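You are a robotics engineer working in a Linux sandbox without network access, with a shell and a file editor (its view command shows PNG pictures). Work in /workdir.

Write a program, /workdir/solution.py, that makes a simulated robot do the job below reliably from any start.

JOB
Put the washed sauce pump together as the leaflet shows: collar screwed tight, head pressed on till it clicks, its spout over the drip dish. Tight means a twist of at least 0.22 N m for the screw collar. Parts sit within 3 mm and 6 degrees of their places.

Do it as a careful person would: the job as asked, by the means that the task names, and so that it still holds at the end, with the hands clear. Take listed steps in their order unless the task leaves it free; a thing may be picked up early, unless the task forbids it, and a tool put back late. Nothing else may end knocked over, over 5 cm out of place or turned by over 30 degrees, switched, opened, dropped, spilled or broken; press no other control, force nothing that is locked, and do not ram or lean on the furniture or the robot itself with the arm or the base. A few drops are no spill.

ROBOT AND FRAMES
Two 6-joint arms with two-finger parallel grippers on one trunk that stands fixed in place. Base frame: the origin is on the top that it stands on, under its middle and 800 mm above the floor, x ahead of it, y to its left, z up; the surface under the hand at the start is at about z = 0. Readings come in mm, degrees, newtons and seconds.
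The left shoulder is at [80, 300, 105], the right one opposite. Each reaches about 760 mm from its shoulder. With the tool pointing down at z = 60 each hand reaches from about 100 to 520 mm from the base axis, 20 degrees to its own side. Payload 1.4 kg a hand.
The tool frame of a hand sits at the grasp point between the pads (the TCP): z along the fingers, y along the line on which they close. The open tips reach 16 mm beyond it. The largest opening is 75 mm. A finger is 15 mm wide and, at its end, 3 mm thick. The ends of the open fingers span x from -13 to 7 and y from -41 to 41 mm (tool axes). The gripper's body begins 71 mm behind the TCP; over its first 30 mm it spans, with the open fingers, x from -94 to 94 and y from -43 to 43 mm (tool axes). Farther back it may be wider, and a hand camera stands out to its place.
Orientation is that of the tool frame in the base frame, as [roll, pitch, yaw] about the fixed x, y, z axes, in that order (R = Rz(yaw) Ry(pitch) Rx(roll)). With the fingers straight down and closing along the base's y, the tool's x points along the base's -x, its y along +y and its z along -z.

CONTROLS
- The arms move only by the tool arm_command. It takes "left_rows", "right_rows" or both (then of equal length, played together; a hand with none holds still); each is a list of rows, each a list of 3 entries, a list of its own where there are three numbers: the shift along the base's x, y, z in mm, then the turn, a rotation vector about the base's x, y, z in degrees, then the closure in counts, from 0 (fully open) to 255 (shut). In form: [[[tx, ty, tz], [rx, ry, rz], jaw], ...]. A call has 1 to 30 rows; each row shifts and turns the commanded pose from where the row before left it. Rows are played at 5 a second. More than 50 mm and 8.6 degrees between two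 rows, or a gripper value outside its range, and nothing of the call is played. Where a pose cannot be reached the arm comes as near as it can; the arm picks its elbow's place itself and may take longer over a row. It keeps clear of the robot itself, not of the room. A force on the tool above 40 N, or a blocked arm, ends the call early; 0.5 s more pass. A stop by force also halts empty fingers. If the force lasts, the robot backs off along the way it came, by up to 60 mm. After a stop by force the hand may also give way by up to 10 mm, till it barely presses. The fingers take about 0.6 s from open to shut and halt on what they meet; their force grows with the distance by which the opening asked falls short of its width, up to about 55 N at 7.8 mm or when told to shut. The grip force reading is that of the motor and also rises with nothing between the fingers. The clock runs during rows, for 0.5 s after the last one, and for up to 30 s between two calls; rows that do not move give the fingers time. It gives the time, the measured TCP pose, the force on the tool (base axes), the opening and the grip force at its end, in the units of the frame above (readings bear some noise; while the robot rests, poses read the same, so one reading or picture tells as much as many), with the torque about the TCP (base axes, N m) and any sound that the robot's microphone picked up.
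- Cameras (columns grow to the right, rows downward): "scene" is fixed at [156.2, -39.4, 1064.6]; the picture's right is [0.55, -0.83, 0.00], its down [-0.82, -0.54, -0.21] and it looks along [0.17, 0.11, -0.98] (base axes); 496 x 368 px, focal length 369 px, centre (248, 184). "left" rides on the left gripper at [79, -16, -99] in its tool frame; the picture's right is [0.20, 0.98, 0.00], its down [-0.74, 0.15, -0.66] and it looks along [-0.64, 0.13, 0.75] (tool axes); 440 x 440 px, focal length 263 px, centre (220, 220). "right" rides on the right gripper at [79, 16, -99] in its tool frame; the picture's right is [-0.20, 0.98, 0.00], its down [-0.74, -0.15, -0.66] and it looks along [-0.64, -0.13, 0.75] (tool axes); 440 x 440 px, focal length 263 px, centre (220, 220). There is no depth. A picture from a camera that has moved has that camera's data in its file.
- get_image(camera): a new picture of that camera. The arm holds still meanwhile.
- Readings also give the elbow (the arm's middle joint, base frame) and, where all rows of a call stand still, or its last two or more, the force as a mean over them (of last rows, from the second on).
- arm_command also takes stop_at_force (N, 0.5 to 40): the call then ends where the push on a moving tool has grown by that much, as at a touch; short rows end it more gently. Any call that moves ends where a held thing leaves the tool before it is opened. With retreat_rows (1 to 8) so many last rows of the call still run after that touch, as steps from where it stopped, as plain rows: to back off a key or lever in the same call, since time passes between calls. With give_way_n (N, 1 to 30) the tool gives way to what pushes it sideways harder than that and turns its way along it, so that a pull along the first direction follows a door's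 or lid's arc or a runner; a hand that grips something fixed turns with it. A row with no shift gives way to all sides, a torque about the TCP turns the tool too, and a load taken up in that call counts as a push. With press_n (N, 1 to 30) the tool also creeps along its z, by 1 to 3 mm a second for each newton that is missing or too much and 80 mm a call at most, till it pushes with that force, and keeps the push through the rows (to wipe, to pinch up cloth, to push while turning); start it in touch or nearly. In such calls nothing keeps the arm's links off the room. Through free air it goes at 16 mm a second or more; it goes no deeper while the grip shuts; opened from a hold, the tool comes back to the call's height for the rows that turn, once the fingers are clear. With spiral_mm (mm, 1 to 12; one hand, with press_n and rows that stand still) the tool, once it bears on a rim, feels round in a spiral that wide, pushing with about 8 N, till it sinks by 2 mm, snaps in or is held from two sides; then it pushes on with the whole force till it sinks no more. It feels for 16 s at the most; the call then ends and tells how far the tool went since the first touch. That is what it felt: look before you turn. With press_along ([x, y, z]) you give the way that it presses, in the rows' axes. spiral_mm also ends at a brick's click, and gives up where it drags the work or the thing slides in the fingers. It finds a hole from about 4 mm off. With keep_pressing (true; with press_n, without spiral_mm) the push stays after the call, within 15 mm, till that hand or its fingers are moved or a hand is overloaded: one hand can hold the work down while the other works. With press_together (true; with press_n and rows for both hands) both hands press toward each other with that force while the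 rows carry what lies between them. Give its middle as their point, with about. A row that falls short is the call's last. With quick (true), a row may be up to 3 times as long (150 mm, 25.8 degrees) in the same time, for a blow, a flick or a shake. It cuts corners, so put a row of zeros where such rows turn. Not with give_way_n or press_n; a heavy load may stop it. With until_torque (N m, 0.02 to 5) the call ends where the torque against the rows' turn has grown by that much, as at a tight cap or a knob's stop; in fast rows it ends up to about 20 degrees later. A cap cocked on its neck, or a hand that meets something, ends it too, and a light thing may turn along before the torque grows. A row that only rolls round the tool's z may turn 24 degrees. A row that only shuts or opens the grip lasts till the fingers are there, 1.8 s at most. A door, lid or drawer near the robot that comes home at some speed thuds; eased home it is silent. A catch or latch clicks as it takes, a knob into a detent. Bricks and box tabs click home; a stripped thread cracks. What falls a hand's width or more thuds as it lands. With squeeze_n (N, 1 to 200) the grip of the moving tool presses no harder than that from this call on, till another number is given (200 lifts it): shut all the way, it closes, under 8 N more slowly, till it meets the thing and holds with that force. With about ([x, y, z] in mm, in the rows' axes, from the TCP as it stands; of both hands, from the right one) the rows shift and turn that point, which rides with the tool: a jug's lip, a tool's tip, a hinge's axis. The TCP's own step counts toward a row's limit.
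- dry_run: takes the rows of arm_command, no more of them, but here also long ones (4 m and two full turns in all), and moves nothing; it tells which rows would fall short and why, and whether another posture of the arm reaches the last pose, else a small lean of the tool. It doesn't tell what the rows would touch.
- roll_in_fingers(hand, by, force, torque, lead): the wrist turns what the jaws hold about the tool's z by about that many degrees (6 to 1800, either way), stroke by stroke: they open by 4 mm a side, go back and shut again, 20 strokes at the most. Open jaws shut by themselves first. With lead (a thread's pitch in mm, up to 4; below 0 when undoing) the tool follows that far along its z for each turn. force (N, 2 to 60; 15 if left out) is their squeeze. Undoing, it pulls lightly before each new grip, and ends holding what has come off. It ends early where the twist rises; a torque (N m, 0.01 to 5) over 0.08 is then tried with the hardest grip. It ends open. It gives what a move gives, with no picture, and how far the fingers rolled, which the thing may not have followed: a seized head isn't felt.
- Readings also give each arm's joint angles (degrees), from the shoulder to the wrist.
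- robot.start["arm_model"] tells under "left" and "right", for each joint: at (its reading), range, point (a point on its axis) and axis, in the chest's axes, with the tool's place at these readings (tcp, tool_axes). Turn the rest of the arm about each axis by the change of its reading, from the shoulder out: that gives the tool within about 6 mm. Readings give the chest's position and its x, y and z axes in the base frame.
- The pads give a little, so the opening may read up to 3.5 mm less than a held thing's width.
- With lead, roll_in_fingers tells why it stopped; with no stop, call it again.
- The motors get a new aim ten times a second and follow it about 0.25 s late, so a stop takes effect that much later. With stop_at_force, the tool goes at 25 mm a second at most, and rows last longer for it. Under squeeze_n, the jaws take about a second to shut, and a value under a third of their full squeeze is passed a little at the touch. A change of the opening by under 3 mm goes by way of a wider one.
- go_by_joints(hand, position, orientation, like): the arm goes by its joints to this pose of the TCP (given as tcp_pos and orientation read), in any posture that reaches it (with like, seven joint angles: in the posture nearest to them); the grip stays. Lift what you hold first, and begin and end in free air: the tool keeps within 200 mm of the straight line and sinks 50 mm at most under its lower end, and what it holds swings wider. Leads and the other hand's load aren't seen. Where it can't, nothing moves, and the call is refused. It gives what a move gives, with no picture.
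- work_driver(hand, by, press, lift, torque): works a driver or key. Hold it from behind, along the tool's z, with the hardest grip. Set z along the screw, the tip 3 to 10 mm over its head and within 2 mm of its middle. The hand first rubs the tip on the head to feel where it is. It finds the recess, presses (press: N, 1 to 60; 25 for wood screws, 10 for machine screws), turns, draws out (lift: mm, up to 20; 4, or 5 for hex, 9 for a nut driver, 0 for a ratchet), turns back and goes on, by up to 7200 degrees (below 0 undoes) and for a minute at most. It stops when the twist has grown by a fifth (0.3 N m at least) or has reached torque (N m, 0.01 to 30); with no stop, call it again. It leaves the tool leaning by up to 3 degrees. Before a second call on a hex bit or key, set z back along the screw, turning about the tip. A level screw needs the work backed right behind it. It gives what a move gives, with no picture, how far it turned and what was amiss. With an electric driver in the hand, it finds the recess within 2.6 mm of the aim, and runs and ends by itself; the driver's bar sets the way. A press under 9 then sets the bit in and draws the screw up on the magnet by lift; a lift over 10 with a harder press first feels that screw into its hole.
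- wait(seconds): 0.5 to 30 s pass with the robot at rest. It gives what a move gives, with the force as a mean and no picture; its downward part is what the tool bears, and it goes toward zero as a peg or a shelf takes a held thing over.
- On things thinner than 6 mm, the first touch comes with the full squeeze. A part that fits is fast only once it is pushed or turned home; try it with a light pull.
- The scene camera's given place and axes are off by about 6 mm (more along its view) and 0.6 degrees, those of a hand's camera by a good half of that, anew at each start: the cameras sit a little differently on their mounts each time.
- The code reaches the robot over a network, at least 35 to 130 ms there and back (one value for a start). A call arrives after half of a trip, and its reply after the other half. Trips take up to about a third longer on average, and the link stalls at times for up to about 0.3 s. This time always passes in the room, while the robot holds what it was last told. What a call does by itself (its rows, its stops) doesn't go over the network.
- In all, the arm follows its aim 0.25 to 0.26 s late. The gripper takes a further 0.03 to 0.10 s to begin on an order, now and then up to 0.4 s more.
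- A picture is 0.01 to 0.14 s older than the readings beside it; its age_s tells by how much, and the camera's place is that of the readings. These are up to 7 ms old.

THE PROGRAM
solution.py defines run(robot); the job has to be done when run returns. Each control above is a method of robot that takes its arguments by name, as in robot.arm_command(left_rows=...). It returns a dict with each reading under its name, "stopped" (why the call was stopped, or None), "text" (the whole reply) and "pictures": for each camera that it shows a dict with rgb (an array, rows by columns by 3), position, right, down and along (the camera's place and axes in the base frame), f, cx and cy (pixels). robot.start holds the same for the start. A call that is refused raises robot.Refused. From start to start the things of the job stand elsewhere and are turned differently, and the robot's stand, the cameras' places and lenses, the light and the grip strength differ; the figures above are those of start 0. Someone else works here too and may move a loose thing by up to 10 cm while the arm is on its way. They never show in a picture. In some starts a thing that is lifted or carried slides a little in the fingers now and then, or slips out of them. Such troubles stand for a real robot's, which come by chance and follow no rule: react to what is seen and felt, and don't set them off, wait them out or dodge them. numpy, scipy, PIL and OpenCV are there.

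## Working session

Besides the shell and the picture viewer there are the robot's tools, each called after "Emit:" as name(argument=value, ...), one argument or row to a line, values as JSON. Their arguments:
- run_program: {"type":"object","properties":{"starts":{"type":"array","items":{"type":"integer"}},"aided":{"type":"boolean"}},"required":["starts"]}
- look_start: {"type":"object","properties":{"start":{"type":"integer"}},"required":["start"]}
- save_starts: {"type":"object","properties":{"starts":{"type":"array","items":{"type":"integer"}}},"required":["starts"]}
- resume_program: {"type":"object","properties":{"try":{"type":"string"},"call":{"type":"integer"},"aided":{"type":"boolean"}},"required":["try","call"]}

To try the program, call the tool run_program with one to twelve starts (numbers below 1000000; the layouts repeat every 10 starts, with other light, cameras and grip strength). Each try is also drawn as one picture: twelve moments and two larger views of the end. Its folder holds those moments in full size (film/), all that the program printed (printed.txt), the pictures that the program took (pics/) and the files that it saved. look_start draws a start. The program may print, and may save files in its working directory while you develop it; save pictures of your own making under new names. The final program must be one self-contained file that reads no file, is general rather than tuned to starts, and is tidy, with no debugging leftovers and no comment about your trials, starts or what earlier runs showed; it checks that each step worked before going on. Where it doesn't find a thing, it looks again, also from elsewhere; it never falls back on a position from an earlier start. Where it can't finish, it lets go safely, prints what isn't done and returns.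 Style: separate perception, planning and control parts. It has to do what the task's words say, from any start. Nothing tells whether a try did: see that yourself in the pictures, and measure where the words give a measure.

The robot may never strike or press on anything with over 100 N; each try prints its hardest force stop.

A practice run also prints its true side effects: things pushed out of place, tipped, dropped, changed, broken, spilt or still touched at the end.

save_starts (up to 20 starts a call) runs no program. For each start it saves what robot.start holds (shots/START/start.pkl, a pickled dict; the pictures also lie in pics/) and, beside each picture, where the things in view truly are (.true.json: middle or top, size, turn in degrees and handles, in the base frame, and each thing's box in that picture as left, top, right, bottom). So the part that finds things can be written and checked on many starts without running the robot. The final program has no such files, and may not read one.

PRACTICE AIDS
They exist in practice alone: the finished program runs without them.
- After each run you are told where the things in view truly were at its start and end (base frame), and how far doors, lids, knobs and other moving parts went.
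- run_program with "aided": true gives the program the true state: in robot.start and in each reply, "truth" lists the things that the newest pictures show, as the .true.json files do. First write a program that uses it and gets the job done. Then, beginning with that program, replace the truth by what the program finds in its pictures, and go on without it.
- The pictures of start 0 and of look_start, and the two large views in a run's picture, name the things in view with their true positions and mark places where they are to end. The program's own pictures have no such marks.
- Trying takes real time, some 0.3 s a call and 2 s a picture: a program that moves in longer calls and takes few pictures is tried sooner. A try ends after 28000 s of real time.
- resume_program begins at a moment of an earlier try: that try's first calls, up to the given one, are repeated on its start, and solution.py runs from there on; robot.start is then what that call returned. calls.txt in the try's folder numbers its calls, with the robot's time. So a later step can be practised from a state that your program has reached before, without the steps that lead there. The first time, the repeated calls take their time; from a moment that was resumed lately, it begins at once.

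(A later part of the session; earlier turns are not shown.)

```bash
cd /workdir/dev; cat src/60_plan.py
```

```text
# =====================================================================================
# Planning: room to move, grasps, views and routes
# =====================================================================================

@lru_cache(maxsize=None)
def hand_balls(gap):
    """Balls (x, y, z, radius) around the gripper and its camera; all but the fingertips have some slack."""
    finger = [(x, 1.5, 14.5, 1.8) for x in (-10, -2.5, 5)] + [(x, 2.5, 4, 2.5) for x in (-15, -5, 5)] + \
        [(x, 4, -10, 5) for x in (-23, -10, 3)] + [(x, 7, -25, 9) for x in (-33, -16, 0)] + \
        [(x, 11, -45, 14) for x in (-46, -24, -2)]
    balls = [(x, side * (gap / 2 + y), z, r) for x, y, z, r in finger for side in (1, -1)]
    balls += [(x, y, -84, 27) for x in (-72, -40, -6) for y in (-40, 0, 40)]
    balls += [(-44, 0, z, 44) for z in (-125, -166, -200)]
    return np.array(balls + [(82, 14, -104, 24), (82, -14, -104, 24), (45, 0, -112, 24)])


def arm_balls(hand, q, gap):
    """Centres and radii of balls around an arm, for any number of postures."""
    points, axes, tool = chain(hand, q)
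    shoulder, elbow, wrist, hub = (points[..., j, :] for j in range(1, 5))
    bracket = elbow + 55 * unit(np.cross(wrist - elbow, axes[..., 2, :]))
    links = [bracket + t * (wrist - bracket) for t in (0, 0.25, 0.5, 0.75, 1)]
    links += [0.4 * shoulder + 0.6 * elbow, elbow, hub, hub + 70 * axes[..., 4, :]]
    balls = hand_balls(round(gap))
    return np.concatenate([tool(balls[:, :3]), np.stack(links, -2)], -2), np.r_[balls[:, 3], [50] * len(links)]


MAST = Shape().drum(45, 0, 1100, (30, 0))
LEAFLET = Shape().box(400, 620, -100, 330, (200, 0))
SIDE_WALL = Shape().box(900, 400, -100, 1000, (330, 520))


class Room:
    """All that one arm has to keep clear of, as things stand now."""

    def __init__(self, belief, hand, without=(), other_arm=True):
        self.hand, self.belief = hand, belief
        board = belief.pose("board").p
        self.obstacles = [(MAST, Pose()), (SIDE_WALL, Pose(board)),
                          (LEAFLET, Pose((board[0] + 215, board[1] - 50, CLOTH_Z), spin(1, rad(15))))]
        self.obstacles += [(SHAPES[name], belief.pose(name)) for name in belief.things()
                           if name not in without and belief.root(name) != hand]
        self.load = [belief.value[name](SHAPES[name].cloud) for name in belief.things()
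                     if name not in without and belief.parent[name] == hand]
        other = other_hand(hand)
        self.other = arm_balls(other, belief.joints[other], belief.gaps[other]) if other_arm else None

    def distance(self, points, radii, floor=CLOTH_Z):
        """For each ball, its least distance to anything."""
        least = points[..., 2] - floor
        for shape, pose in self.obstacles:
            local = pose.local(points)
            near = norm(local - shape.middle, axis=-1) - shape.extent - radii < 40
            if near.any():
                least[near] = np.minimum(least[near], shape.distance(local[near]))
        if self.other is not None:
            centres, sizes = (a[self.other[1] > 12] for a in self.other)
            apart = cdist(points.reshape(-1, 3), centres) - sizes - 15
            least = np.minimum(least, apart.min(1).reshape(least.shape))
        return least - radii

    def distances(self, q, gap, floor=CLOTH_Z):
        """How far the balls of the arm and its load stay from everything in these true postures."""
        points, radii = arm_balls(self.hand, q, gap)
        for cloud in self.load:
            points = np.concatenate([points, forward(self.hand, q)(cloud)], -2)
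            radii = np.r_[radii, np.zeros(len(cloud))]
        return self.distance(points, radii, floor)

    def clearance(self, q, gap, floor=CLOTH_Z):
        return self.distances(q, gap, floor).min(-1)

    def merit(self, stages):
        """Rates candidates that each pass through some stages of (tool poses, gap). Unfit ones get -inf."""
        postures, margins = zip(*(inverse(self.hand, tool) for tool, _ in stages))
        margin = np.degrees(np.min(margins, 0))
        fit = (margin > 1) & (np.abs(np.array(postures) - postures[0]).max((0, -1)) < rad(50))
        fit &= np.abs(stages[0][0].R[..., 2, 1]) < 0.3
        tips, body = np.full(margin.shape, 3.0), np.full(margin.shape, 12.0)
        for q, (_, gap) in zip(postures, stages):
            if fit.any():
                distances = self.distances(q[fit], gap)
                tips[fit] = np.minimum(tips[fit], distances[:, :FINGERTIP_BALLS].min(1))
                body[fit] = np.minimum(body[fit], distances[:, FINGERTIP_BALLS:].min(1))
                fit &= np.minimum(tips, body) > -3
        merit = np.interp(margin, (1, 4, 14), (-3, 1, 3.5)) + np.interp(tips, (-3, 0.5, 3), (-7, 0, 1)) + \
            np.interp(body, (-3, 0.5, 12), (-7, 0, 3))
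        return np.where(fit, merit, -np.inf)

    def route(self, goal, gap, floor):
        """Postures (as read) by which the arm gets to `goal` well above the loose things."""
        start, random = self.belief.joints[self.hand], np.random.default_rng(1)
        error = self.belief.value[self.hand][OFFSET]
        ends = np.array([start, goal])
        at_ends, tips = self.clearance(ends + error, gap, floor), forward(self.hand, ends).p

        def free(q):
            away = cdist(forward(self.hand, q).p, tips) + 100 * cdist(q, ends)
            return self.clearance(q + error, gap, floor) >= np.minimum(20, (at_ends - 2 + 0.2 * away).min(1))

        def passable(a, b):
            return free(np.linspace(a, b, 3 + int(np.abs(a - b).max() / rad(1.5)))).all()

        if passable(start, goal):
            return [goal]
        between = start + np.outer(random.uniform(-0.2, 1.2, 600).clip(0, 1), goal - start)
        nodes = between + random.standard_normal((600, 6)) * random.uniform(0.05, 0.5, (600, 1))
        raised = [inverse(self.hand, forward(self.hand, q).moved(h * UP))[0] for q in ends for h in (30, 60, 100)]
        nodes = np.vstack([raised, PARKED[self.hand], nodes])
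        nodes = nodes[(np.minimum(nodes - JOINT_LOW, JOINT_HIGH - nodes) > rad(3)).all(1)]
        nodes = np.vstack([ends, nodes[free(nodes)][:90]])
        cost, checked = cdist(nodes * JOINT_EFFORT, nodes * JOINT_EFFORT) ** 1.2 + 0.15, set()
        for _ in range(600):
            before = dijkstra(cost, indices=1, return_predecessors=True)[1]
            if before[0] < 0:
                break
            path = [0]
            while path[-1] != 1:
                path.append(before[path[-1]])
            for a, b in zip(path, path[1:]):
                if (a, b) not in checked and not passable(nodes[a], nodes[b]):
                    cost[a, b] = cost[b, a] = 0
                    break
                checked.add((a, b))
            else:
                return list(nodes[path[1:]])
        raise Trouble(f"the {self.hand} arm finds no free way")


FINGERTIP_BALLS = 18
TRAVEL_Z, SURVEY_Z = 85.0, 150.0
JOINT_EFFORT = np.array([1, 1, 1, 0.6, 0.6, 0.3])
PARKED = {hand: inverse(hand, Pose((250, y, 260), tool_axes(heading, rad(-35))))[0]
          for hand, y, heading in (("left", 305, 0), ("right", -400, rad(-20)))}


def other_hand(hand):
    return HANDS[hand == "left"]


@dataclass(frozen=True)
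class Grip:
    """A way to hold a part: across `width` at `height` on its axis, `bite` beyond the TCP.

    `flat` tells that the pads square the part up; `across` limits the headings by their cosine.
    """
    width: float
    height: float
    bite: float
    bonus: float = 0.0
    flat: bool = True
    across: tuple = (0.0, 1.0)
    pad_x: float = -3.0

    @property
    def opening(self):
        return min(self.width + 22, FULL_OPENING)


@dataclass(frozen=True)
class Part:
    """Where a part belongs on its base. It first meets the base `entry` above that seat and is let go `drop` above."""
    base: str
    seat: tuple
    entry: float
    drop: float
    symmetry: int
    grips: tuple


ROUND = 36
PARTS = {
    "dish": Part("stand", (*POCKET_AT, 8), 6.5, 0, 2,
                 (Grip(68.7, 19, 7, 1, across=(0, 0.01)), Grip(68.7, 19, 10, across=(0, 0.01)),
                  Grip(48.5, 19, 7, 1, across=(0.999, 1)))),
    "lid": Part("stand", (*PAN_AT, PAN_TOP - 10), 10, 0, 2, (Grip(38.8, 23, 8, 1), Grip(38.8, 24, 10))),
    "barrel": Part("lid", (0, 0, NECK_TOP + FLANGE - BARREL_LENGTH), BARREL_LENGTH - FLANGE, 14, ROUND,
                   (Grip(37.3, 86.5, 6, 1, False), Grip(27.3, 68, 6))),
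    "ball": Part("barrel", (0, 0, 6), 82, 83, ROUND,
                 (Grip(14, 7, 11, 1, False, pad_x=-1), Grip(14, 7, 12, 0, False, pad_x=1))),
    "spring": Part("barrel", (0, 0, 18), 70, 55, ROUND, (Grip(18.4, 31, 6, 1), Grip(18.4, 32, 10))),
    "piston": Part("barrel", (0, 0, 50), 38, 4, ROUND, (Grip(10, 62, 4, 1), Grip(10, 62, 11))),
    "collar": Part("lid", (0, 0, 25), 40, 0, ROUND, (Grip(52.3, 12, 6, 1), Grip(52.3, 12, 9))),
    "head": Part("piston", (0, 0, 62), 13, 0, 1, (Grip(39.2, 27, 4, 1, False, (0, 0.7)),
                                                  Grip(39.2, 27, 4, 0, False, (0.7, 1)))),
}
HEADINGS = rad(np.arange(ROUND) * 360 / ROUND)
LEANS = rad([-130, -115, -100, -90, -80, -70, -60, -50, -43, -36, -30, -24, -17, -10, 0, 10, 20, 35, 45, 55, 65, 80, 95,
             110, 120, 130])
HOVER, STAND_OFF, LIFT = 7.0, 55.0, 45.0


@dataclass
class Grasp:
    merit: float = -np.inf
    hand: str = None
    grip: Grip = None
    tool: Pose = None


def grasp_poses(grip):
    """Tool poses in the part's frame, by lean and heading."""
    R = tool_axes(HEADINGS[None], LEANS[:, None])
    return Pose(grip.height * UP - R @ (grip.pad_x, 0, grip.bite), R)


@lru_cache(maxsize=None)
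def grasp_merits(name, grip):
    """Rates the grasps on the part alone: the hand must not touch it but with the pads."""
    balls = hand_balls(round(grip.width + 3))
    fit = (SHAPES[name].distance(grasp_poses(grip)(balls[:, :3])) - balls[:, 3]).min(-1) > -0.5
    fit &= (grip.across[0] <= np.abs(np.cos(HEADINGS))) & (np.abs(np.cos(HEADINGS)) <= grip.across[1])
    return np.where(fit, grip.bonus - np.minimum(4 * (LEANS[:, None] - rad(-10)) ** 2, 3), -np.inf)


def backed(tool, distance):
    return tool.moved(-distance * tool.axis)


def pick_merits(room, name, pose, grip):
    """Rates the grasps on a part that lies at `pose`, by lean and heading."""
    tools = pose @ grasp_poses(grip)
    stages = [(backed(tools, d), grip.opening) for d in (0, 15, 35, STAND_OFF)]
    stages += [(tools.moved(h * UP), grip.width) for h in (LIFT / 2, LIFT)]
    return room.merit(stages) + grasp_merits(name, grip) - 30 * tools.R[..., 2, 1] ** 2


def place_merits(room, grip, tools, axis, entry, drop):
    """Rates tool poses that have the part on its seat."""
    last = tools.moved(drop * axis)
    stages = [(tools.moved(h * axis), grip.width) for h in (drop, (drop + entry) / 2, entry + HOVER + 12)]
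    return room.merit(stages + [(backed(last, d), grip.opening) for d in (0, 15, 35)])


def seat_merits(room, name, grip):
    """Rates the grasps by how well they let the part be put on its seat."""
    part = PARTS[name]
    seat = room.belief.pose(part.base) @ Pose(part.seat)
    merits = place_merits(room, grip, seat @ grasp_poses(grip), seat.axis, part.entry, part.drop)
    return np.max([np.roll(merits, shift, 1) for shift in range(0, ROUND, ROUND // part.symmetry)], 0)


def best_grasp(merits):
    """The best of the ratings, which are given by (hand, grip)."""
    hand, grip = max(merits, key=lambda key: merits[key].max())
    choice = np.unravel_index(merits[hand, grip].argmax(), merits[hand, grip].shape)
    return Grasp(merits[hand, grip][choice], hand, grip, grasp_poses(grip)[choice])


def surface_under(belief, points):
    """The height of the board or the cloth under each set of points; NaN across an edge."""
    board = belief.pose("board")
    beyond = np.abs(board.local(points)[..., :2]).max(-1) - BOARD_SIZE / 2
    on_cloth = (beyond > 2) & (points[..., 0] > board.p[0] - 125) & (np.abs(points[..., 1] - board.p[1]) < 300)
    return np.select([(beyond < -2).all(-1), on_cloth.all(-1)], [BOARD_Z, CLOTH_Z], np.nan)


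def free_spots(belief, name, attitude, count):
    """Some well-spread places between the arms to set the part down, each with the turns that fit there."""
    room, board, spots = Room(belief, "left", [name], other_arm=False), belief.pose("board").p, []
    cloud = Pose(np.zeros((ROUND, 3)), spin(2, HEADINGS))(np.unique(attitude(SHAPES[name].cloud) * (1, 1, 0), axis=0))
    sizes = np.zeros(cloud.shape[1])
    for x in np.arange(-110, 170, 15):
        for y in np.arange(-250, 130, 15):
            points = cloud + (board[0] + x, board[1] + y, 0)
            heights = surface_under(belief, points)
            if np.isfinite(heights).any():
                z = np.nanmax(heights)
                low, middle, high = (room.distance(points + (BOARD_Z + h) * UP, sizes, 0).min(1) for h in (6, 18, 40))
                clear = (heights == z) & (low > 5.5) & (middle > 12) & (high > 15)
                if clear.any():
                    spot = standing(board[0] + x, board[1] + y, z)
                    spots.append((norm(spot.p[:2] - (330, 20)) - 2 * clear.sum() - 3 * high[clear].mean(), spot, clear))
    chosen = []
    for _, spot, clear in sorted(spots, key=lambda entry: entry[0]):
        if all(norm(spot.p - other.p) > 35 for other, _ in chosen):
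            chosen.append((spot, clear))
    return chosen[:count]


def stopovers(belief, name):
    """Poses in which the part may be set down, each with the turns about its own axis that fit."""
    found = free_spots(belief, name, Pose(), 14)
    if belief.pose(name).axis[2] < 0.7 and name in LYING:
        for spot, clear in free_spots(belief, name, LYING[name], 4):
            found += [(spot @ Pose(R=spin(2, heading)) @ LYING[name], np.ones(ROUND, bool))
                      for heading in HEADINGS[::3][clear[::3]]]
    return found


def plan_transfer(belief, name, handicap):
    """A grasp that takes the part to its seat or, failing that, to a spot (also returned) from where one does."""
    rooms = {hand: Room(belief, hand, [name], other_arm=False) for hand in HANDS}
    ways = [(hand, grip) for hand in HANDS for grip in PARTS[name].grips]
    picking = {way: pick_merits(rooms[way[0]], name, belief.pose(name), way[1]) - handicap for way in ways}
    seating = {way: seat_merits(rooms[way[0]], name, way[1]) for way in ways}
    best = best_grasp({way: picking[way] + seating[way] for way in ways})
    if best.merit > 8:
        return best, None
    merit, goal = best.merit + 3, None
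    for spot, clear in stopovers(belief, name):
        there = {way: pick_merits(rooms[way[0]], name, spot, way[1]) for way in ways}
        for turn in np.flatnonzero(clear):
            first, second = (best_grasp({way: other[way] + np.roll(there[way], -turn, 1) for way in ways})
                             for other in (picking, seating))
            both = min(first.merit + 3, second.merit) + 0.1 * (first.merit + second.merit - 26)
            if both > merit:
                merit, best, goal = both, first, spot @ Pose(R=spin(2, HEADINGS[turn]))
    if not np.isfinite(best.merit):
        raise Trouble(f"neither hand can take the {name} to its place")
    return best, goal


def plan_strokes(belief, grip):
    """Hand, lean and the first and last heading (in the lid's frame) of the longest stroke round the collar."""
    tools = belief.pose("lid") @ Pose(belief.value["collar"].p) @ grasp_poses(grip)
    best = (0,)
    for hand in HANDS:
        merits = Room(belief, hand, ["collar"], other_arm=False).merit(
            [(tools, FULL_OPENING), (tools.moved(-4 * UP), FULL_OPENING), (backed(tools, 35), FULL_OPENING)])
        q = inverse(hand, tools)[0]
        for least in (3, 0, -4):
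            fit = (merits > least) & (np.abs(q - np.roll(q, 1, 1)).max(-1) < rad(25))
            for i, j in np.argwhere(fit):
                steps = np.roll(fit[i], -j)[:15].cumprod().sum() - 1
                if steps > 2:
                    best = max(best, (20 + 2 * least + steps - 6 * abs(LEANS[i]), hand, LEANS[i],
                                      HEADINGS[j] + HEADINGS[steps], HEADINGS[j]))
    if len(best) == 1:
        raise Trouble("neither hand can turn the collar")
    return best[1:]


def view_poses(hand, targets, distances, random):
    """Random tool poses whose camera has the targets in the free part of its picture."""
    count = len(targets)
    R = tool_axes(random.uniform(-np.pi, np.pi, count), random.uniform(rad(-60), rad(50), count)) @ \
        spin(0, random.normal(0, 0.2, count))
    sight = unit(np.c_[random.uniform(-0.3, 0.3, count), random.uniform(-0.5, -0.25, count), np.ones(count)])
    away = -(R @ MOUNT[hand].R @ sight[..., None])[..., 0]
    tools = Pose(targets + distances[:, None] * away - R @ MOUNT[hand].p, R)
    q, margin = inverse(hand, tools)
    fit = margin > rad(7)
    return tools[fit], q[fit], away[fit], distances[fit]


def plan_view(belief, hand, target, prefer, keep_off=(), sees_past=()):
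    """Readings at which the hand's camera sees `target`. `prefer` rates the directions to look from."""
    random, count = np.random.default_rng(2), 20000
    tools, q, away, distance = view_poses(hand, np.tile(target, (count, 1)), random.uniform(130, 330, count), random)
    merit = prefer(away) - distance / 100 - 0.3 * norm((q - belief.joints[hand]) * JOINT_EFFORT, axis=1)
    order = np.argsort(-merit)[:700]
    for i in order[Room(belief, hand).clearance(q[order], FULL_OPENING, TRAVEL_Z) > 22]:
        points, radii = arm_balls(hand, q[i], FULL_OPENING)
        eye = target + distance[i] * away[i]
        if all((cdist(points, centres) - radii[:, None] - sizes).min() > 40 for centres, sizes in keep_off) and \
                not any(shape.hides(at.local(target[None]), at.local(eye), 1.0)[0] for shape, at in sees_past):
            return belief.readings_for(hand, tools[i])
    return None


def plan_survey(belief, hands, cells, count, floor, distances, seed):
    """Postures, as (hand, readings), from which the cameras together see the cells best."""
    random, views = np.random.default_rng(seed), []
    screens = [(SHAPES[name], belief.pose(name)) for name in belief.things() if name == "stand"]
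    for hand in hands:
        tools, q, _, _ = view_poses(hand, random.choice(cells, 9000), random.uniform(*distances, 9000), random)
        for i in np.flatnonzero(Room(belief, hand, other_arm=False).clearance(q[:900], FULL_OPENING, floor) > 25):
            camera = tools[i] @ MOUNT[hand]
            local, rays = camera.local(cells), camera.p - cells
            x, y = local[:, :2].T / np.maximum(local[:, 2], 1)
            free = (np.abs(x) < 0.78) & (y > -0.78) & ((y < -0.2) | ((np.abs(x) < 0.2) & (y < 0.35)))
            for shape, pose in screens:
                free &= ~shape.hides(pose.local(cells), pose.local(camera.p), 0)
            nearness = np.exp(-(norm(rays, axis=1) / (1.25 * distances[1])) ** 2)
            views.append((hand, q[i], free * np.maximum(unit(rays)[:, 2], 0) ** 1.5 * nearness))
    need, chosen = np.ones(len(cells)), []
    for _ in range(count if views else 0):
        hand, q, quality = max(views, key=lambda view: view[2] @ need)
        need = need * (1 - quality) ** 2.5
        chosen.append((hand, q))
        views = [view for view in views if view[0] != hand or np.abs(view[1] - q).max() > rad(25)] or views
    return chosen
```

```bash
cd /workdir/dev; cat src/70_control.py src/80_job.py
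```

```text
# =====================================================================================
# Control: rows for the arms
# =====================================================================================

STICTION = rad([0.33, 0.5, -0.55, 0.5, 0.35, 0.33])
SETTLING = np.outer([0.8, -0.65, 0.5, -0.4, 0.3, -0.2, 0.1, 0], rad([0.7, 1, -1, 1, 1, 1]))


class Stopped(Trouble):
    """The robot ended a move early."""


def eased(count):
    """Shares of the way for about `count` rows that start and end gently."""
    steps = np.r_[0.5, np.ones(max(int(np.ceil(count - 1.2)), 0)), 0.5, 0.2]
    return np.cumsum(steps) / steps.sum()


def trembling(postures):
    """The postures with a small tremor, which keeps the joints from sticking."""
    postures = np.vstack([postures, postures[-1], postures[-1], postures[-1]])
    sizes = 0.7 * (-1.0) ** np.arange(len(postures))
    sizes[-2:] *= (0.8, 0)
    return postures + np.outer(sizes, STICTION)


class Arms:
    """Moves the arms and keeps the belief's readings up to date."""

    def __init__(self, robot, belief):
        self.robot, self.belief, self.reply = robot, belief, robot.start
        self.aim, self.opening = dict(belief.joints), dict.fromkeys(HANDS, FULL_OPENING)

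    def take(self, reply):
        self.reply = reply
        self.belief.read({hand: read_joints(reply, hand) for hand in HANDS},
                         {hand: reply[hand + "_finger_gap"] for hand in HANDS})

    def shoot(self, camera):
        data = self.robot.get_image(camera=camera)["pictures"][camera]
        return Shot(camera, data, dict(self.belief.joints), dict(self.belief.gaps))

    def play(self, hand, postures, openings=None, **options):
        """Sends the postures as rows. Raises Stopped if the robot ends them early."""
        poses = forward(hand, np.vstack([self.aim[hand], postures]))
        openings = np.broadcast_to(self.opening[hand] if openings is None else openings, len(postures))
        steps = [poses[i + 1].twist_from(poses[i]) for i in range(len(postures))]
        rows = [[step[:3].tolist(), np.degrees(step[3:]).tolist(), round(255 * (1 - opening / FULL_OPENING))]
                for step, opening in zip(steps, openings)]
        self.opening[hand] = float(openings[-1])
        for first in range(0, len(rows), 30):
            self.take(self.robot.arm_command(**{hand + "_rows": rows[first:first + 30]}, **options))
            if self.reply["stopped"]:
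                self.rest(hand)
                raise Stopped(self.reply["stopped"])
        self.aim[hand] = np.array(postures[-1])

    def rest(self, hand):
        """Takes the posture that the arm has come to as the one that it was told."""
        self.aim[hand] = self.belief.joints[hand]

    def settle(self, hand, postures, openings=None):
        """Plays the postures and ends with a fading shake, which brings the joints to where they are told."""
        self.play(hand, np.vstack([postures, postures[-1] + SETTLING]), openings)
        self.rest(hand)

    def travel(self, hand, goal, opening=None, floor=TRAVEL_Z, precise=False):
        """Goes to the readings `goal` by a free way."""
        postures = [self.aim[hand]]
        for q in Room(self.belief, hand).route(goal, max(self.belief.gaps[hand], opening or 0), floor):
            poses = forward(hand, np.linspace(postures[-1], q, 11))
            steps = np.array([poses[i + 1].twist_from(poses[i]) for i in range(10)])
            count = 10 * max(norm(steps[:, :3], axis=1).max() / 36, norm(steps[:, 3:], axis=1).max() / rad(8),
                             np.abs(q - postures[-1]).max() / rad(80))
            postures += list(postures[-1] + np.outer(eased(count), q - postures[-1]))
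        if precise:
            self.settle(hand, np.array(postures[1:]), opening)
        else:
            self.play(hand, np.array(postures[1:] + [goal]), opening)

    def line(self, hand, tool, step):
        """Postures along the straight way to a true tool pose."""
        start = forward(hand, self.aim[hand])
        twist = forward(hand, self.belief.readings_for(hand, tool)).twist_from(start)
        shares = eased(max(norm(twist[:3]) / step, norm(twist[3:]) / rad(min(step, 6))))
        postures, margins = inverse(hand, Pose(start.p + np.outer(shares, twist[:3]),
                                               exp(np.outer(shares, twist[3:])) @ start.R))
        if margins.min() < rad(-2):
            raise Trouble(f"the {hand} hand cannot reach there")
        return postures

    def glide(self, hand, tool, step=10.0):
        self.play(hand, self.line(hand, tool, step))

    def steer(self, hand, tool):
        """Goes straight to a pose in free air, as exactly as may be."""
        self.settle(hand, self.line(hand, tool, 10.0))

    def creep(self, hand, tool, step=2.5):
        """Goes slowly and straight, near things or in touch with them."""
        self.play(hand, trembling(self.line(hand, tool, step)))

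    def correct(self, hand, tool, axes=np.eye(3)):
        """Creeps on by what the tool is still off a pose, along the given axes only."""
        error = tool.p - self.belief.pose(hand).p
        self.creep(hand, self.told(hand).moved(axes @ error))

    def told(self, hand):
        """The true tool pose that the arm is aiming at."""
        return self.belief.tool(hand, self.aim[hand])[0]

    def jaws(self, hand, *openings, **options):
        self.play(hand, np.tile(self.aim[hand], (len(openings), 1)), np.clip(openings, 0, FULL_OPENING), **options)

    def park(self, hand, floor=TRAVEL_Z):
        if np.abs(self.aim[hand] - PARKED[hand]).max() > rad(3):
            self.travel(hand, PARKED[hand], floor=floor)

    def rise(self, hand):
        """Leaves the start pose upward, before anything is known of what lies around."""
        tool = forward(hand, self.aim[hand])
        high = inverse(hand, Pose(tool.p + 90 * UP, tool.R @ spin(1, rad(-20))))[0]
        self.play(hand, np.vstack([a + np.outer(eased(6), b - a)
                                   for a, b in ((self.aim[hand], high), (high, PARKED[hand]))]))


# =====================================================================================
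# The job
# =====================================================================================

class Lost(Trouble):
    """A thing is not where it was thought to be."""

    def __init__(self, name):
        super().__init__(f"the {name} is not where it was")
        self.name = name


@dataclass
class Hold:
    """A part in a hand, on its way to a seat in the frame of `base` (None: the table)."""
    belief: Belief
    name: str
    hand: str
    grip: Grip
    base: str = None
    seat: Pose = None

    def seat_pose(self):
        """The seat's place, with the axes of the base."""
        return self.belief.pose(self.base) @ Pose(self.seat.p)

    def tool_at(self, height):
        """The tool pose that has the part so far above its seat."""
        return self.seat_pose() @ Pose(height * UP, self.seat.R) @ self.belief.value[self.name].inv()

    def offset(self):
        return self.seat_pose().inv() @ self.belief.pose(self.name) @ Pose(R=self.seat.R.T)

    def upsets(self):
        """How the part may have slid between the pads, and how the stand may have been pushed."""
        return {self.name: (spread((3, 0.3, 3), (1, 6, 1)), self.grip.height * UP), **STAND_UPSET}


STAND_UPSET = {"stand": (spread((4, 4, 0.7), (0.7, 0.7, 3)), (0, 0, 0))}


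class Job:
    def __init__(self, robot):
        self.robot = robot
        scene = robot.start["pictures"]["scene"]
        axes = Rotation.from_matrix(np.c_[scene["right"], scene["down"], scene["along"]]).as_matrix()
        self.belief = Belief({hand: read_joints(robot.start, hand) for hand in HANDS}, Pose(scene["position"], axes))
        self.arms = Arms(robot, self.belief)

    def look(self, camera, upsets=None):
        return self.belief.look(self.arms.shoot(camera).picture(), upsets)

    def tour(self, views, floor):
        """Takes a picture from each (hand, readings), one arm after the other."""
        shots = []
        for hand in HANDS:
            postures = [q for viewer, q in views if viewer == hand]
            if postures:
                self.arms.park(other_hand(hand), floor)
            while postures:
                postures.sort(key=lambda q: -norm((q - self.belief.joints[hand]) * JOINT_EFFORT))
                self.arms.travel(hand, postures.pop(), FULL_OPENING, floor)
                shots.append(self.arms.shoot(hand))
        return shots

    def survey(self):
        belief, start = self.belief, self.robot.start["pictures"]
        for hand in HANDS:
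            belief.see_fingers(Picture(hand, start[hand], start[hand]["rgb"]))
        for hand in HANDS:
            self.arms.rise(hand)
        shots = [self.arms.shoot("scene")]
        find_board(belief, shots[0])
        rim = belief.pose("board")(BOARD_PLATE.outline(UP)[0][::3])
        overviews = {hand: plan_survey(belief, [hand], rim, 3, SURVEY_Z, (260, 420), 0) for hand in HANDS}
        for view in overviews["left"]:
            shots += self.tour([view], SURVEY_Z)
            belief.see_board_roughly(shots[-1].board_picture())
        board = belief.pose("board").p
        cells = np.array([board + (x, y, 12) for x in range(-130, 211, 20) for y in range(-340, 241, 20)])
        shots += self.tour(overviews["right"] + plan_survey(belief, HANDS, cells, 12, SURVEY_Z, (170, 320), 0), SURVEY_Z)
        self.find_parts(shots)

    # ---------------------------------------------------------------------- picking

    def pick(self, name, grasp):
        belief, arms, hand, grip = self.belief, self.arms, grasp.hand, grasp.grip
        upsets = {name: (spread((4, 4, 0.5), (0.5, 0.5, 4)), SHAPES[name].middle)}
        arms.park(other_hand(hand))
        arms.travel(hand, belief.readings_for(hand, backed(belief.pose(name) @ grasp.tool, STAND_OFF)), grip.opening)
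        belief.loosen(name, spread((0.7, 0.7, 0.3), 0.3), SHAPES[name].middle)
        seen = self.look(hand, upsets)[name]
        arms.steer(hand, backed(belief.pose(name) @ grasp.tool, 22))
        if not self.look(hand, upsets)[name] and not seen:
            raise Lost(name)
        tool = belief.pose(name) @ grasp.tool
        arms.creep(hand, tool, 5)
        for _ in range(2):
            if norm(tool.p - belief.pose(hand).p) > 1.3:
                arms.correct(hand, tool)
        arms.jaws(hand, grip.width + 6, grip.width, grip.width - 6, 0, 0)
        if not grip.width - 5 < belief.gaps[hand] < grip.width + 2.5:
            arms.jaws(hand, grip.opening)
            arms.glide(hand, backed(arms.told(hand), STAND_OFF))
            raise Lost(name)
        self.clasp(name, hand, grip)
        hold = Hold(belief, name, hand, grip)
        arms.play(hand, np.vstack([trembling(arms.line(hand, arms.told(hand).moved(LIFT * UP), 8))]))
        self.watch(hold, hand)
        return hold

    def clasp(self, name, hand, grip):
        """The pads have centred the part between them and, if its sides are flat, squared it up."""
        belief, point = self.belief, grip.height * UP
        belief.attach(name, hand)
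        belief.loosen(name, spread((0.6, 3, 0.4), (3, 1, 3) if grip.flat else 1), point)
        held, J = belief.value[name], np.zeros((6, len(belief.P)))
        J[:, belief.slot[name]] = carry_twist(held.R @ point)
        belief.measure(J[1], -held(point)[1], [0.35])
        squared = [2] * grip.flat + [int(grip.across[1] < 0.1)] * (name == "dish")
        for axis in squared:
            direction = belief.value[name].R[:, axis]
            belief.measure(np.cross(direction, (0, 1, 0)) @ J[3:], -direction[1], [rad(0.7)])

    def watch(self, hold, *cameras):
        """Looks at the held part anew."""
        self.belief.loosen(hold.name, spread((0.3, 0.1, 0.3), (0.2, 0.5, 0.2)), hold.grip.height * UP)
        return [self.look(camera, hold.upsets()) for camera in cameras]

    # ---------------------------------------------------------------------- placing

    def bring(self, hold, base, seat, entry, drop, symmetry):
        """Carries the part to above its seat, turned the way that suits the arm best."""
        belief, hand = self.belief, hold.hand
        seats = seat @ Pose(np.zeros((symmetry, 3)), spin(2, HEADINGS[::ROUND // symmetry]))
        tools = belief.pose(base) @ seats @ belief.value[hold.name].inv()
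        merits = place_merits(Room(belief, hand, [hold.name], other_arm=False), hold.grip, tools,
                              belief.pose(base).axis, entry, drop) - 30 * tools.R[:, 2, 1] ** 2
        hold.base, hold.seat = base, seats[merits.argmax()]
        if not np.isfinite(merits.max()):
            raise Trouble(f"the {hold.name} cannot be put in place as it is held")
        self.arms.travel(hand, belief.readings_for(hand, hold.tool_at(entry + HOVER + 12)))

    def post_observer(self, hold, entry, drop):
        """Sets the other hand's camera to look at the seat from the side. Gives the cameras that can see it."""
        belief, hand, other = self.belief, hold.hand, other_hand(hold.hand)
        target = hold.seat_pose()(max(entry, drop) * UP + (0, 0, 5))
        own = unit((belief.pose(hand + " camera").p - target)[:2])
        tools = [hold.tool_at(entry + HOVER + 12), hold.tool_at(drop), backed(hold.tool_at(drop), 35)]
        def prefer(away):
            return -2.5 * np.abs(unit(away[:, :2]) @ own) - 3 * np.abs(away[:, 2] - 0.45)
        view = plan_view(belief, other, target, prefer,
                         [arm_balls(hand, inverse(hand, tool)[0], FULL_OPENING) for tool in tools],
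                         [(shape, at) for shape, at, _ in belief.blockers(other, hold.name)
                          if shape.distance(at.local(target)) > 3 and shape is not gripper_shape(75)])
        if view is None:
            return hand, "scene"
        self.arms.travel(other, view)
        return hand, other

    def align(self, hold, height, cameras):
        """Holds the part right above its seat."""
        for turn in range(5):
            self.arms.steer(hold.hand, hold.tool_at(height))
            if turn == 0:
                self.watch(hold, *cameras)
            offset = hold.offset()
            if norm(offset.p[:2]) < 0.7 and norm(log(offset.R)) < rad(1.2):
                return

    def sink(self, hold, height, enough, step=2.5):
        """Lowers the part toward `height`; tells whether it got down to `enough`."""
        axis = hold.seat_pose().axis
        self.arms.creep(hold.hand, hold.tool_at(height), step)
        for _ in range(2):
            if hold.offset().p[2] > enough:
                self.arms.correct(hold.hand, hold.tool_at(height).moved(-axis), np.eye(3) - 0.7 * np.outer(axis, axis))
        return hold.offset().p[2] <= enough

    def circle(self, hold, height, enough):
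        """Feels for the opening in widening circles, bearing lightly on its rim."""
        arms, seat = self.arms, hold.seat_pose()
        for radius in (2.5, 4, 5.5):
            q = inverse(hold.hand, forward(hold.hand, self.belief.readings_for(hold.hand, hold.tool_at(height))).moved(
                radius * spin(2, np.linspace(0, 2 * np.pi, 11))[:, :, 0] @ seat.R.T))[0]
            arms.play(hold.hand, np.vstack([q, q[:-1].mean(0)]))
            if hold.offset().p[2] <= enough:
                return True
        return False

    def enter(self, hold, entry, drop, cameras):
        """Gets the part past the rim that it meets at `entry`."""
        for attempt in range(4):
            self.align(hold, entry + HOVER, cameras)
            depth = max(entry - 8, drop - 2)
            if self.sink(hold, depth, entry - 4) or (attempt and self.circle(hold, depth - 2, entry - 4)):
                return
            self.watch(hold, *cameras)
            self.belief.loosen(hold.base, spread(0.4, 0.2))
            self.arms.creep(hold.hand, hold.tool_at(entry + HOVER), 5)
        raise Trouble(f"the {hold.name} does not go in")

    def release(self, hold, parent):
        belief, arms, hand = self.belief, self.arms, hold.hand
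        belief.attach(hold.name, parent)
        arms.jaws(hand, *np.minimum(hold.grip.width + np.array([-3, 1, 5, 10, 22, 22]), FULL_OPENING))
        arms.creep(hand, backed(belief.pose(hand), 35), 8)

    def insert(self, hold):
        belief, arms, name, part = self.belief, self.arms, hold.name, PARTS[hold.name]
        self.bring(hold, part.base, Pose(part.seat), part.entry, part.drop, part.symmetry)
        belief.loosen("stand", spread(0.3, 0.15))
        cameras = self.post_observer(hold, part.entry, part.drop)
        self.watch(hold, *cameras)
        if part.drop > part.entry:
            self.align(hold, part.drop + HOVER, cameras)
            self.sink(hold, part.drop, part.drop + 2)
        else:
            self.enter(hold, part.entry, part.drop, cameras)
            if part.drop:
                self.sink(hold, part.drop, part.drop + 3, 4)
            else:
                self.sink(hold, -7, 2, 3)
        self.watch(hold, *cameras)
        if name == "head":
            self.press_head(hold, cameras)
        self.release(hold, part.base)
        if name in ("ball", "spring"):
            belief.drop(name)
        else:
            if part.drop:
                belief.put(name, hold.seat, spread((0.5, 0.5, 4), (1, 1, 0)), part.base)
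            belief.loosen(name, spread((0.7, 0.7, 1.5), (1, 1, 1)), SHAPES[name].middle)
        belief.loosen("stand", spread(0.5, 0.3))
        for camera in cameras:
            self.look(camera, {name: (spread((1, 1, 8), 2), SHAPES[name].middle), **STAND_UPSET})

    def set_down(self, hold, spot):
        self.bring(hold, None, spot, 6, 0, ROUND if PARTS[hold.name].symmetry == ROUND else 1)
        self.align(hold, HOVER + 3, [hold.hand])
        self.sink(hold, -2, 1)
        self.release(hold, None)
        self.belief.loosen(hold.name, spread((1.5, 1.5, 1), (2, 2, 3)), SHAPES[hold.name].middle)
        self.look(hold.hand)

    def fit(self, name):
        for _ in range(4):
            grasp, spot = plan_transfer(self.belief, name, 0)
            hold = self.pick(name, grasp)
            if spot is None:
                return self.insert(hold)
            self.set_down(hold, spot)

    # ---------------------------------------------------------------------- collar and head

    def screw_collar(self):
        belief, arms, grip = self.belief, self.arms, PARTS["collar"].grips[0]
        hand, lean, first, last = plan_strokes(belief, grip)
        def tool(heading, sunk=0.0):
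            axis = belief.pose("lid") @ Pose((0, 0, belief.value["collar"].p[2] - sunk))
            R = tool_axes(heading, lean)
            return axis @ Pose(grip.height * UP - R @ (grip.pad_x, 0, grip.bite), R)
        def arc(a, b, sunk=0.0):
            return np.array([belief.readings_for(hand, tool(a + t * (b - a), sunk))
                             for t in eased(abs(b - a) / rad(7.5))])
        arms.park(other_hand(hand))
        arms.travel(hand, belief.readings_for(hand, backed(tool(first), 35)), FULL_OPENING)
        arms.steer(hand, tool(first))
        for stroke in range(int(rad(1500) / (first - last))):
            arms.jaws(hand, grip.width + 6, 0, 0)
            arms.play(hand, belief.readings_for(hand, tool(first, 6))[None])
            try:
                arms.play(hand, arc(first, last, 6), until_torque=self.torque)
                tight = False
            except Stopped:
                tight = True
            belief.loosen("stand", spread(0.5, (0.2, 0.2, 1)))
            belief.loosen("collar", spread((0.3, 0.3, 1), (0.5, 0.5, 0)))
            self.look(hand, {"stand": (spread((6, 6, 0.5), (0.5, 0.5, 15)), (*PAN_AT, 0))})
            arms.jaws(hand, grip.width, FULL_OPENING, FULL_OPENING)
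            if tight:
                self.torque += 0.15
                if self.torque > 0.7:
                    break
            local = belief.pose("lid").R.T @ belief.pose(hand).R[:, 1]
            now = last + wrap(np.arctan2(-local[0], local[1]) - last)
            arms.settle(hand, arc(now, first))
        arms.creep(hand, backed(belief.pose(hand), 35), 8)

    torque = 0.3

    def press_head(self, hold, cameras):
        for force in (8, 16, 25):
            try:
                self.arms.play(hold.hand, np.tile(self.arms.aim[hold.hand], (15, 1)), press_n=force,
                               press_along=(-hold.seat_pose().axis).tolist())
            except Stopped:
                pass
            self.arms.rest(hold.hand)
            self.watch(hold, *cameras)
            if "click" in self.arms.reply["text"]:
                break
        self.arms.creep(hold.hand, hold.tool_at(0), 3)

    def run(self):
        self.survey()
        for name in PARTS:
            self.fit(name)
            if name == "collar":
                self.screw_collar()
        for hand in HANDS:
            self.arms.park(hand)


def run(robot):
    try:
        Job(robot).run()
    except Trouble as trouble:
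        print("Not done:", trouble)
```

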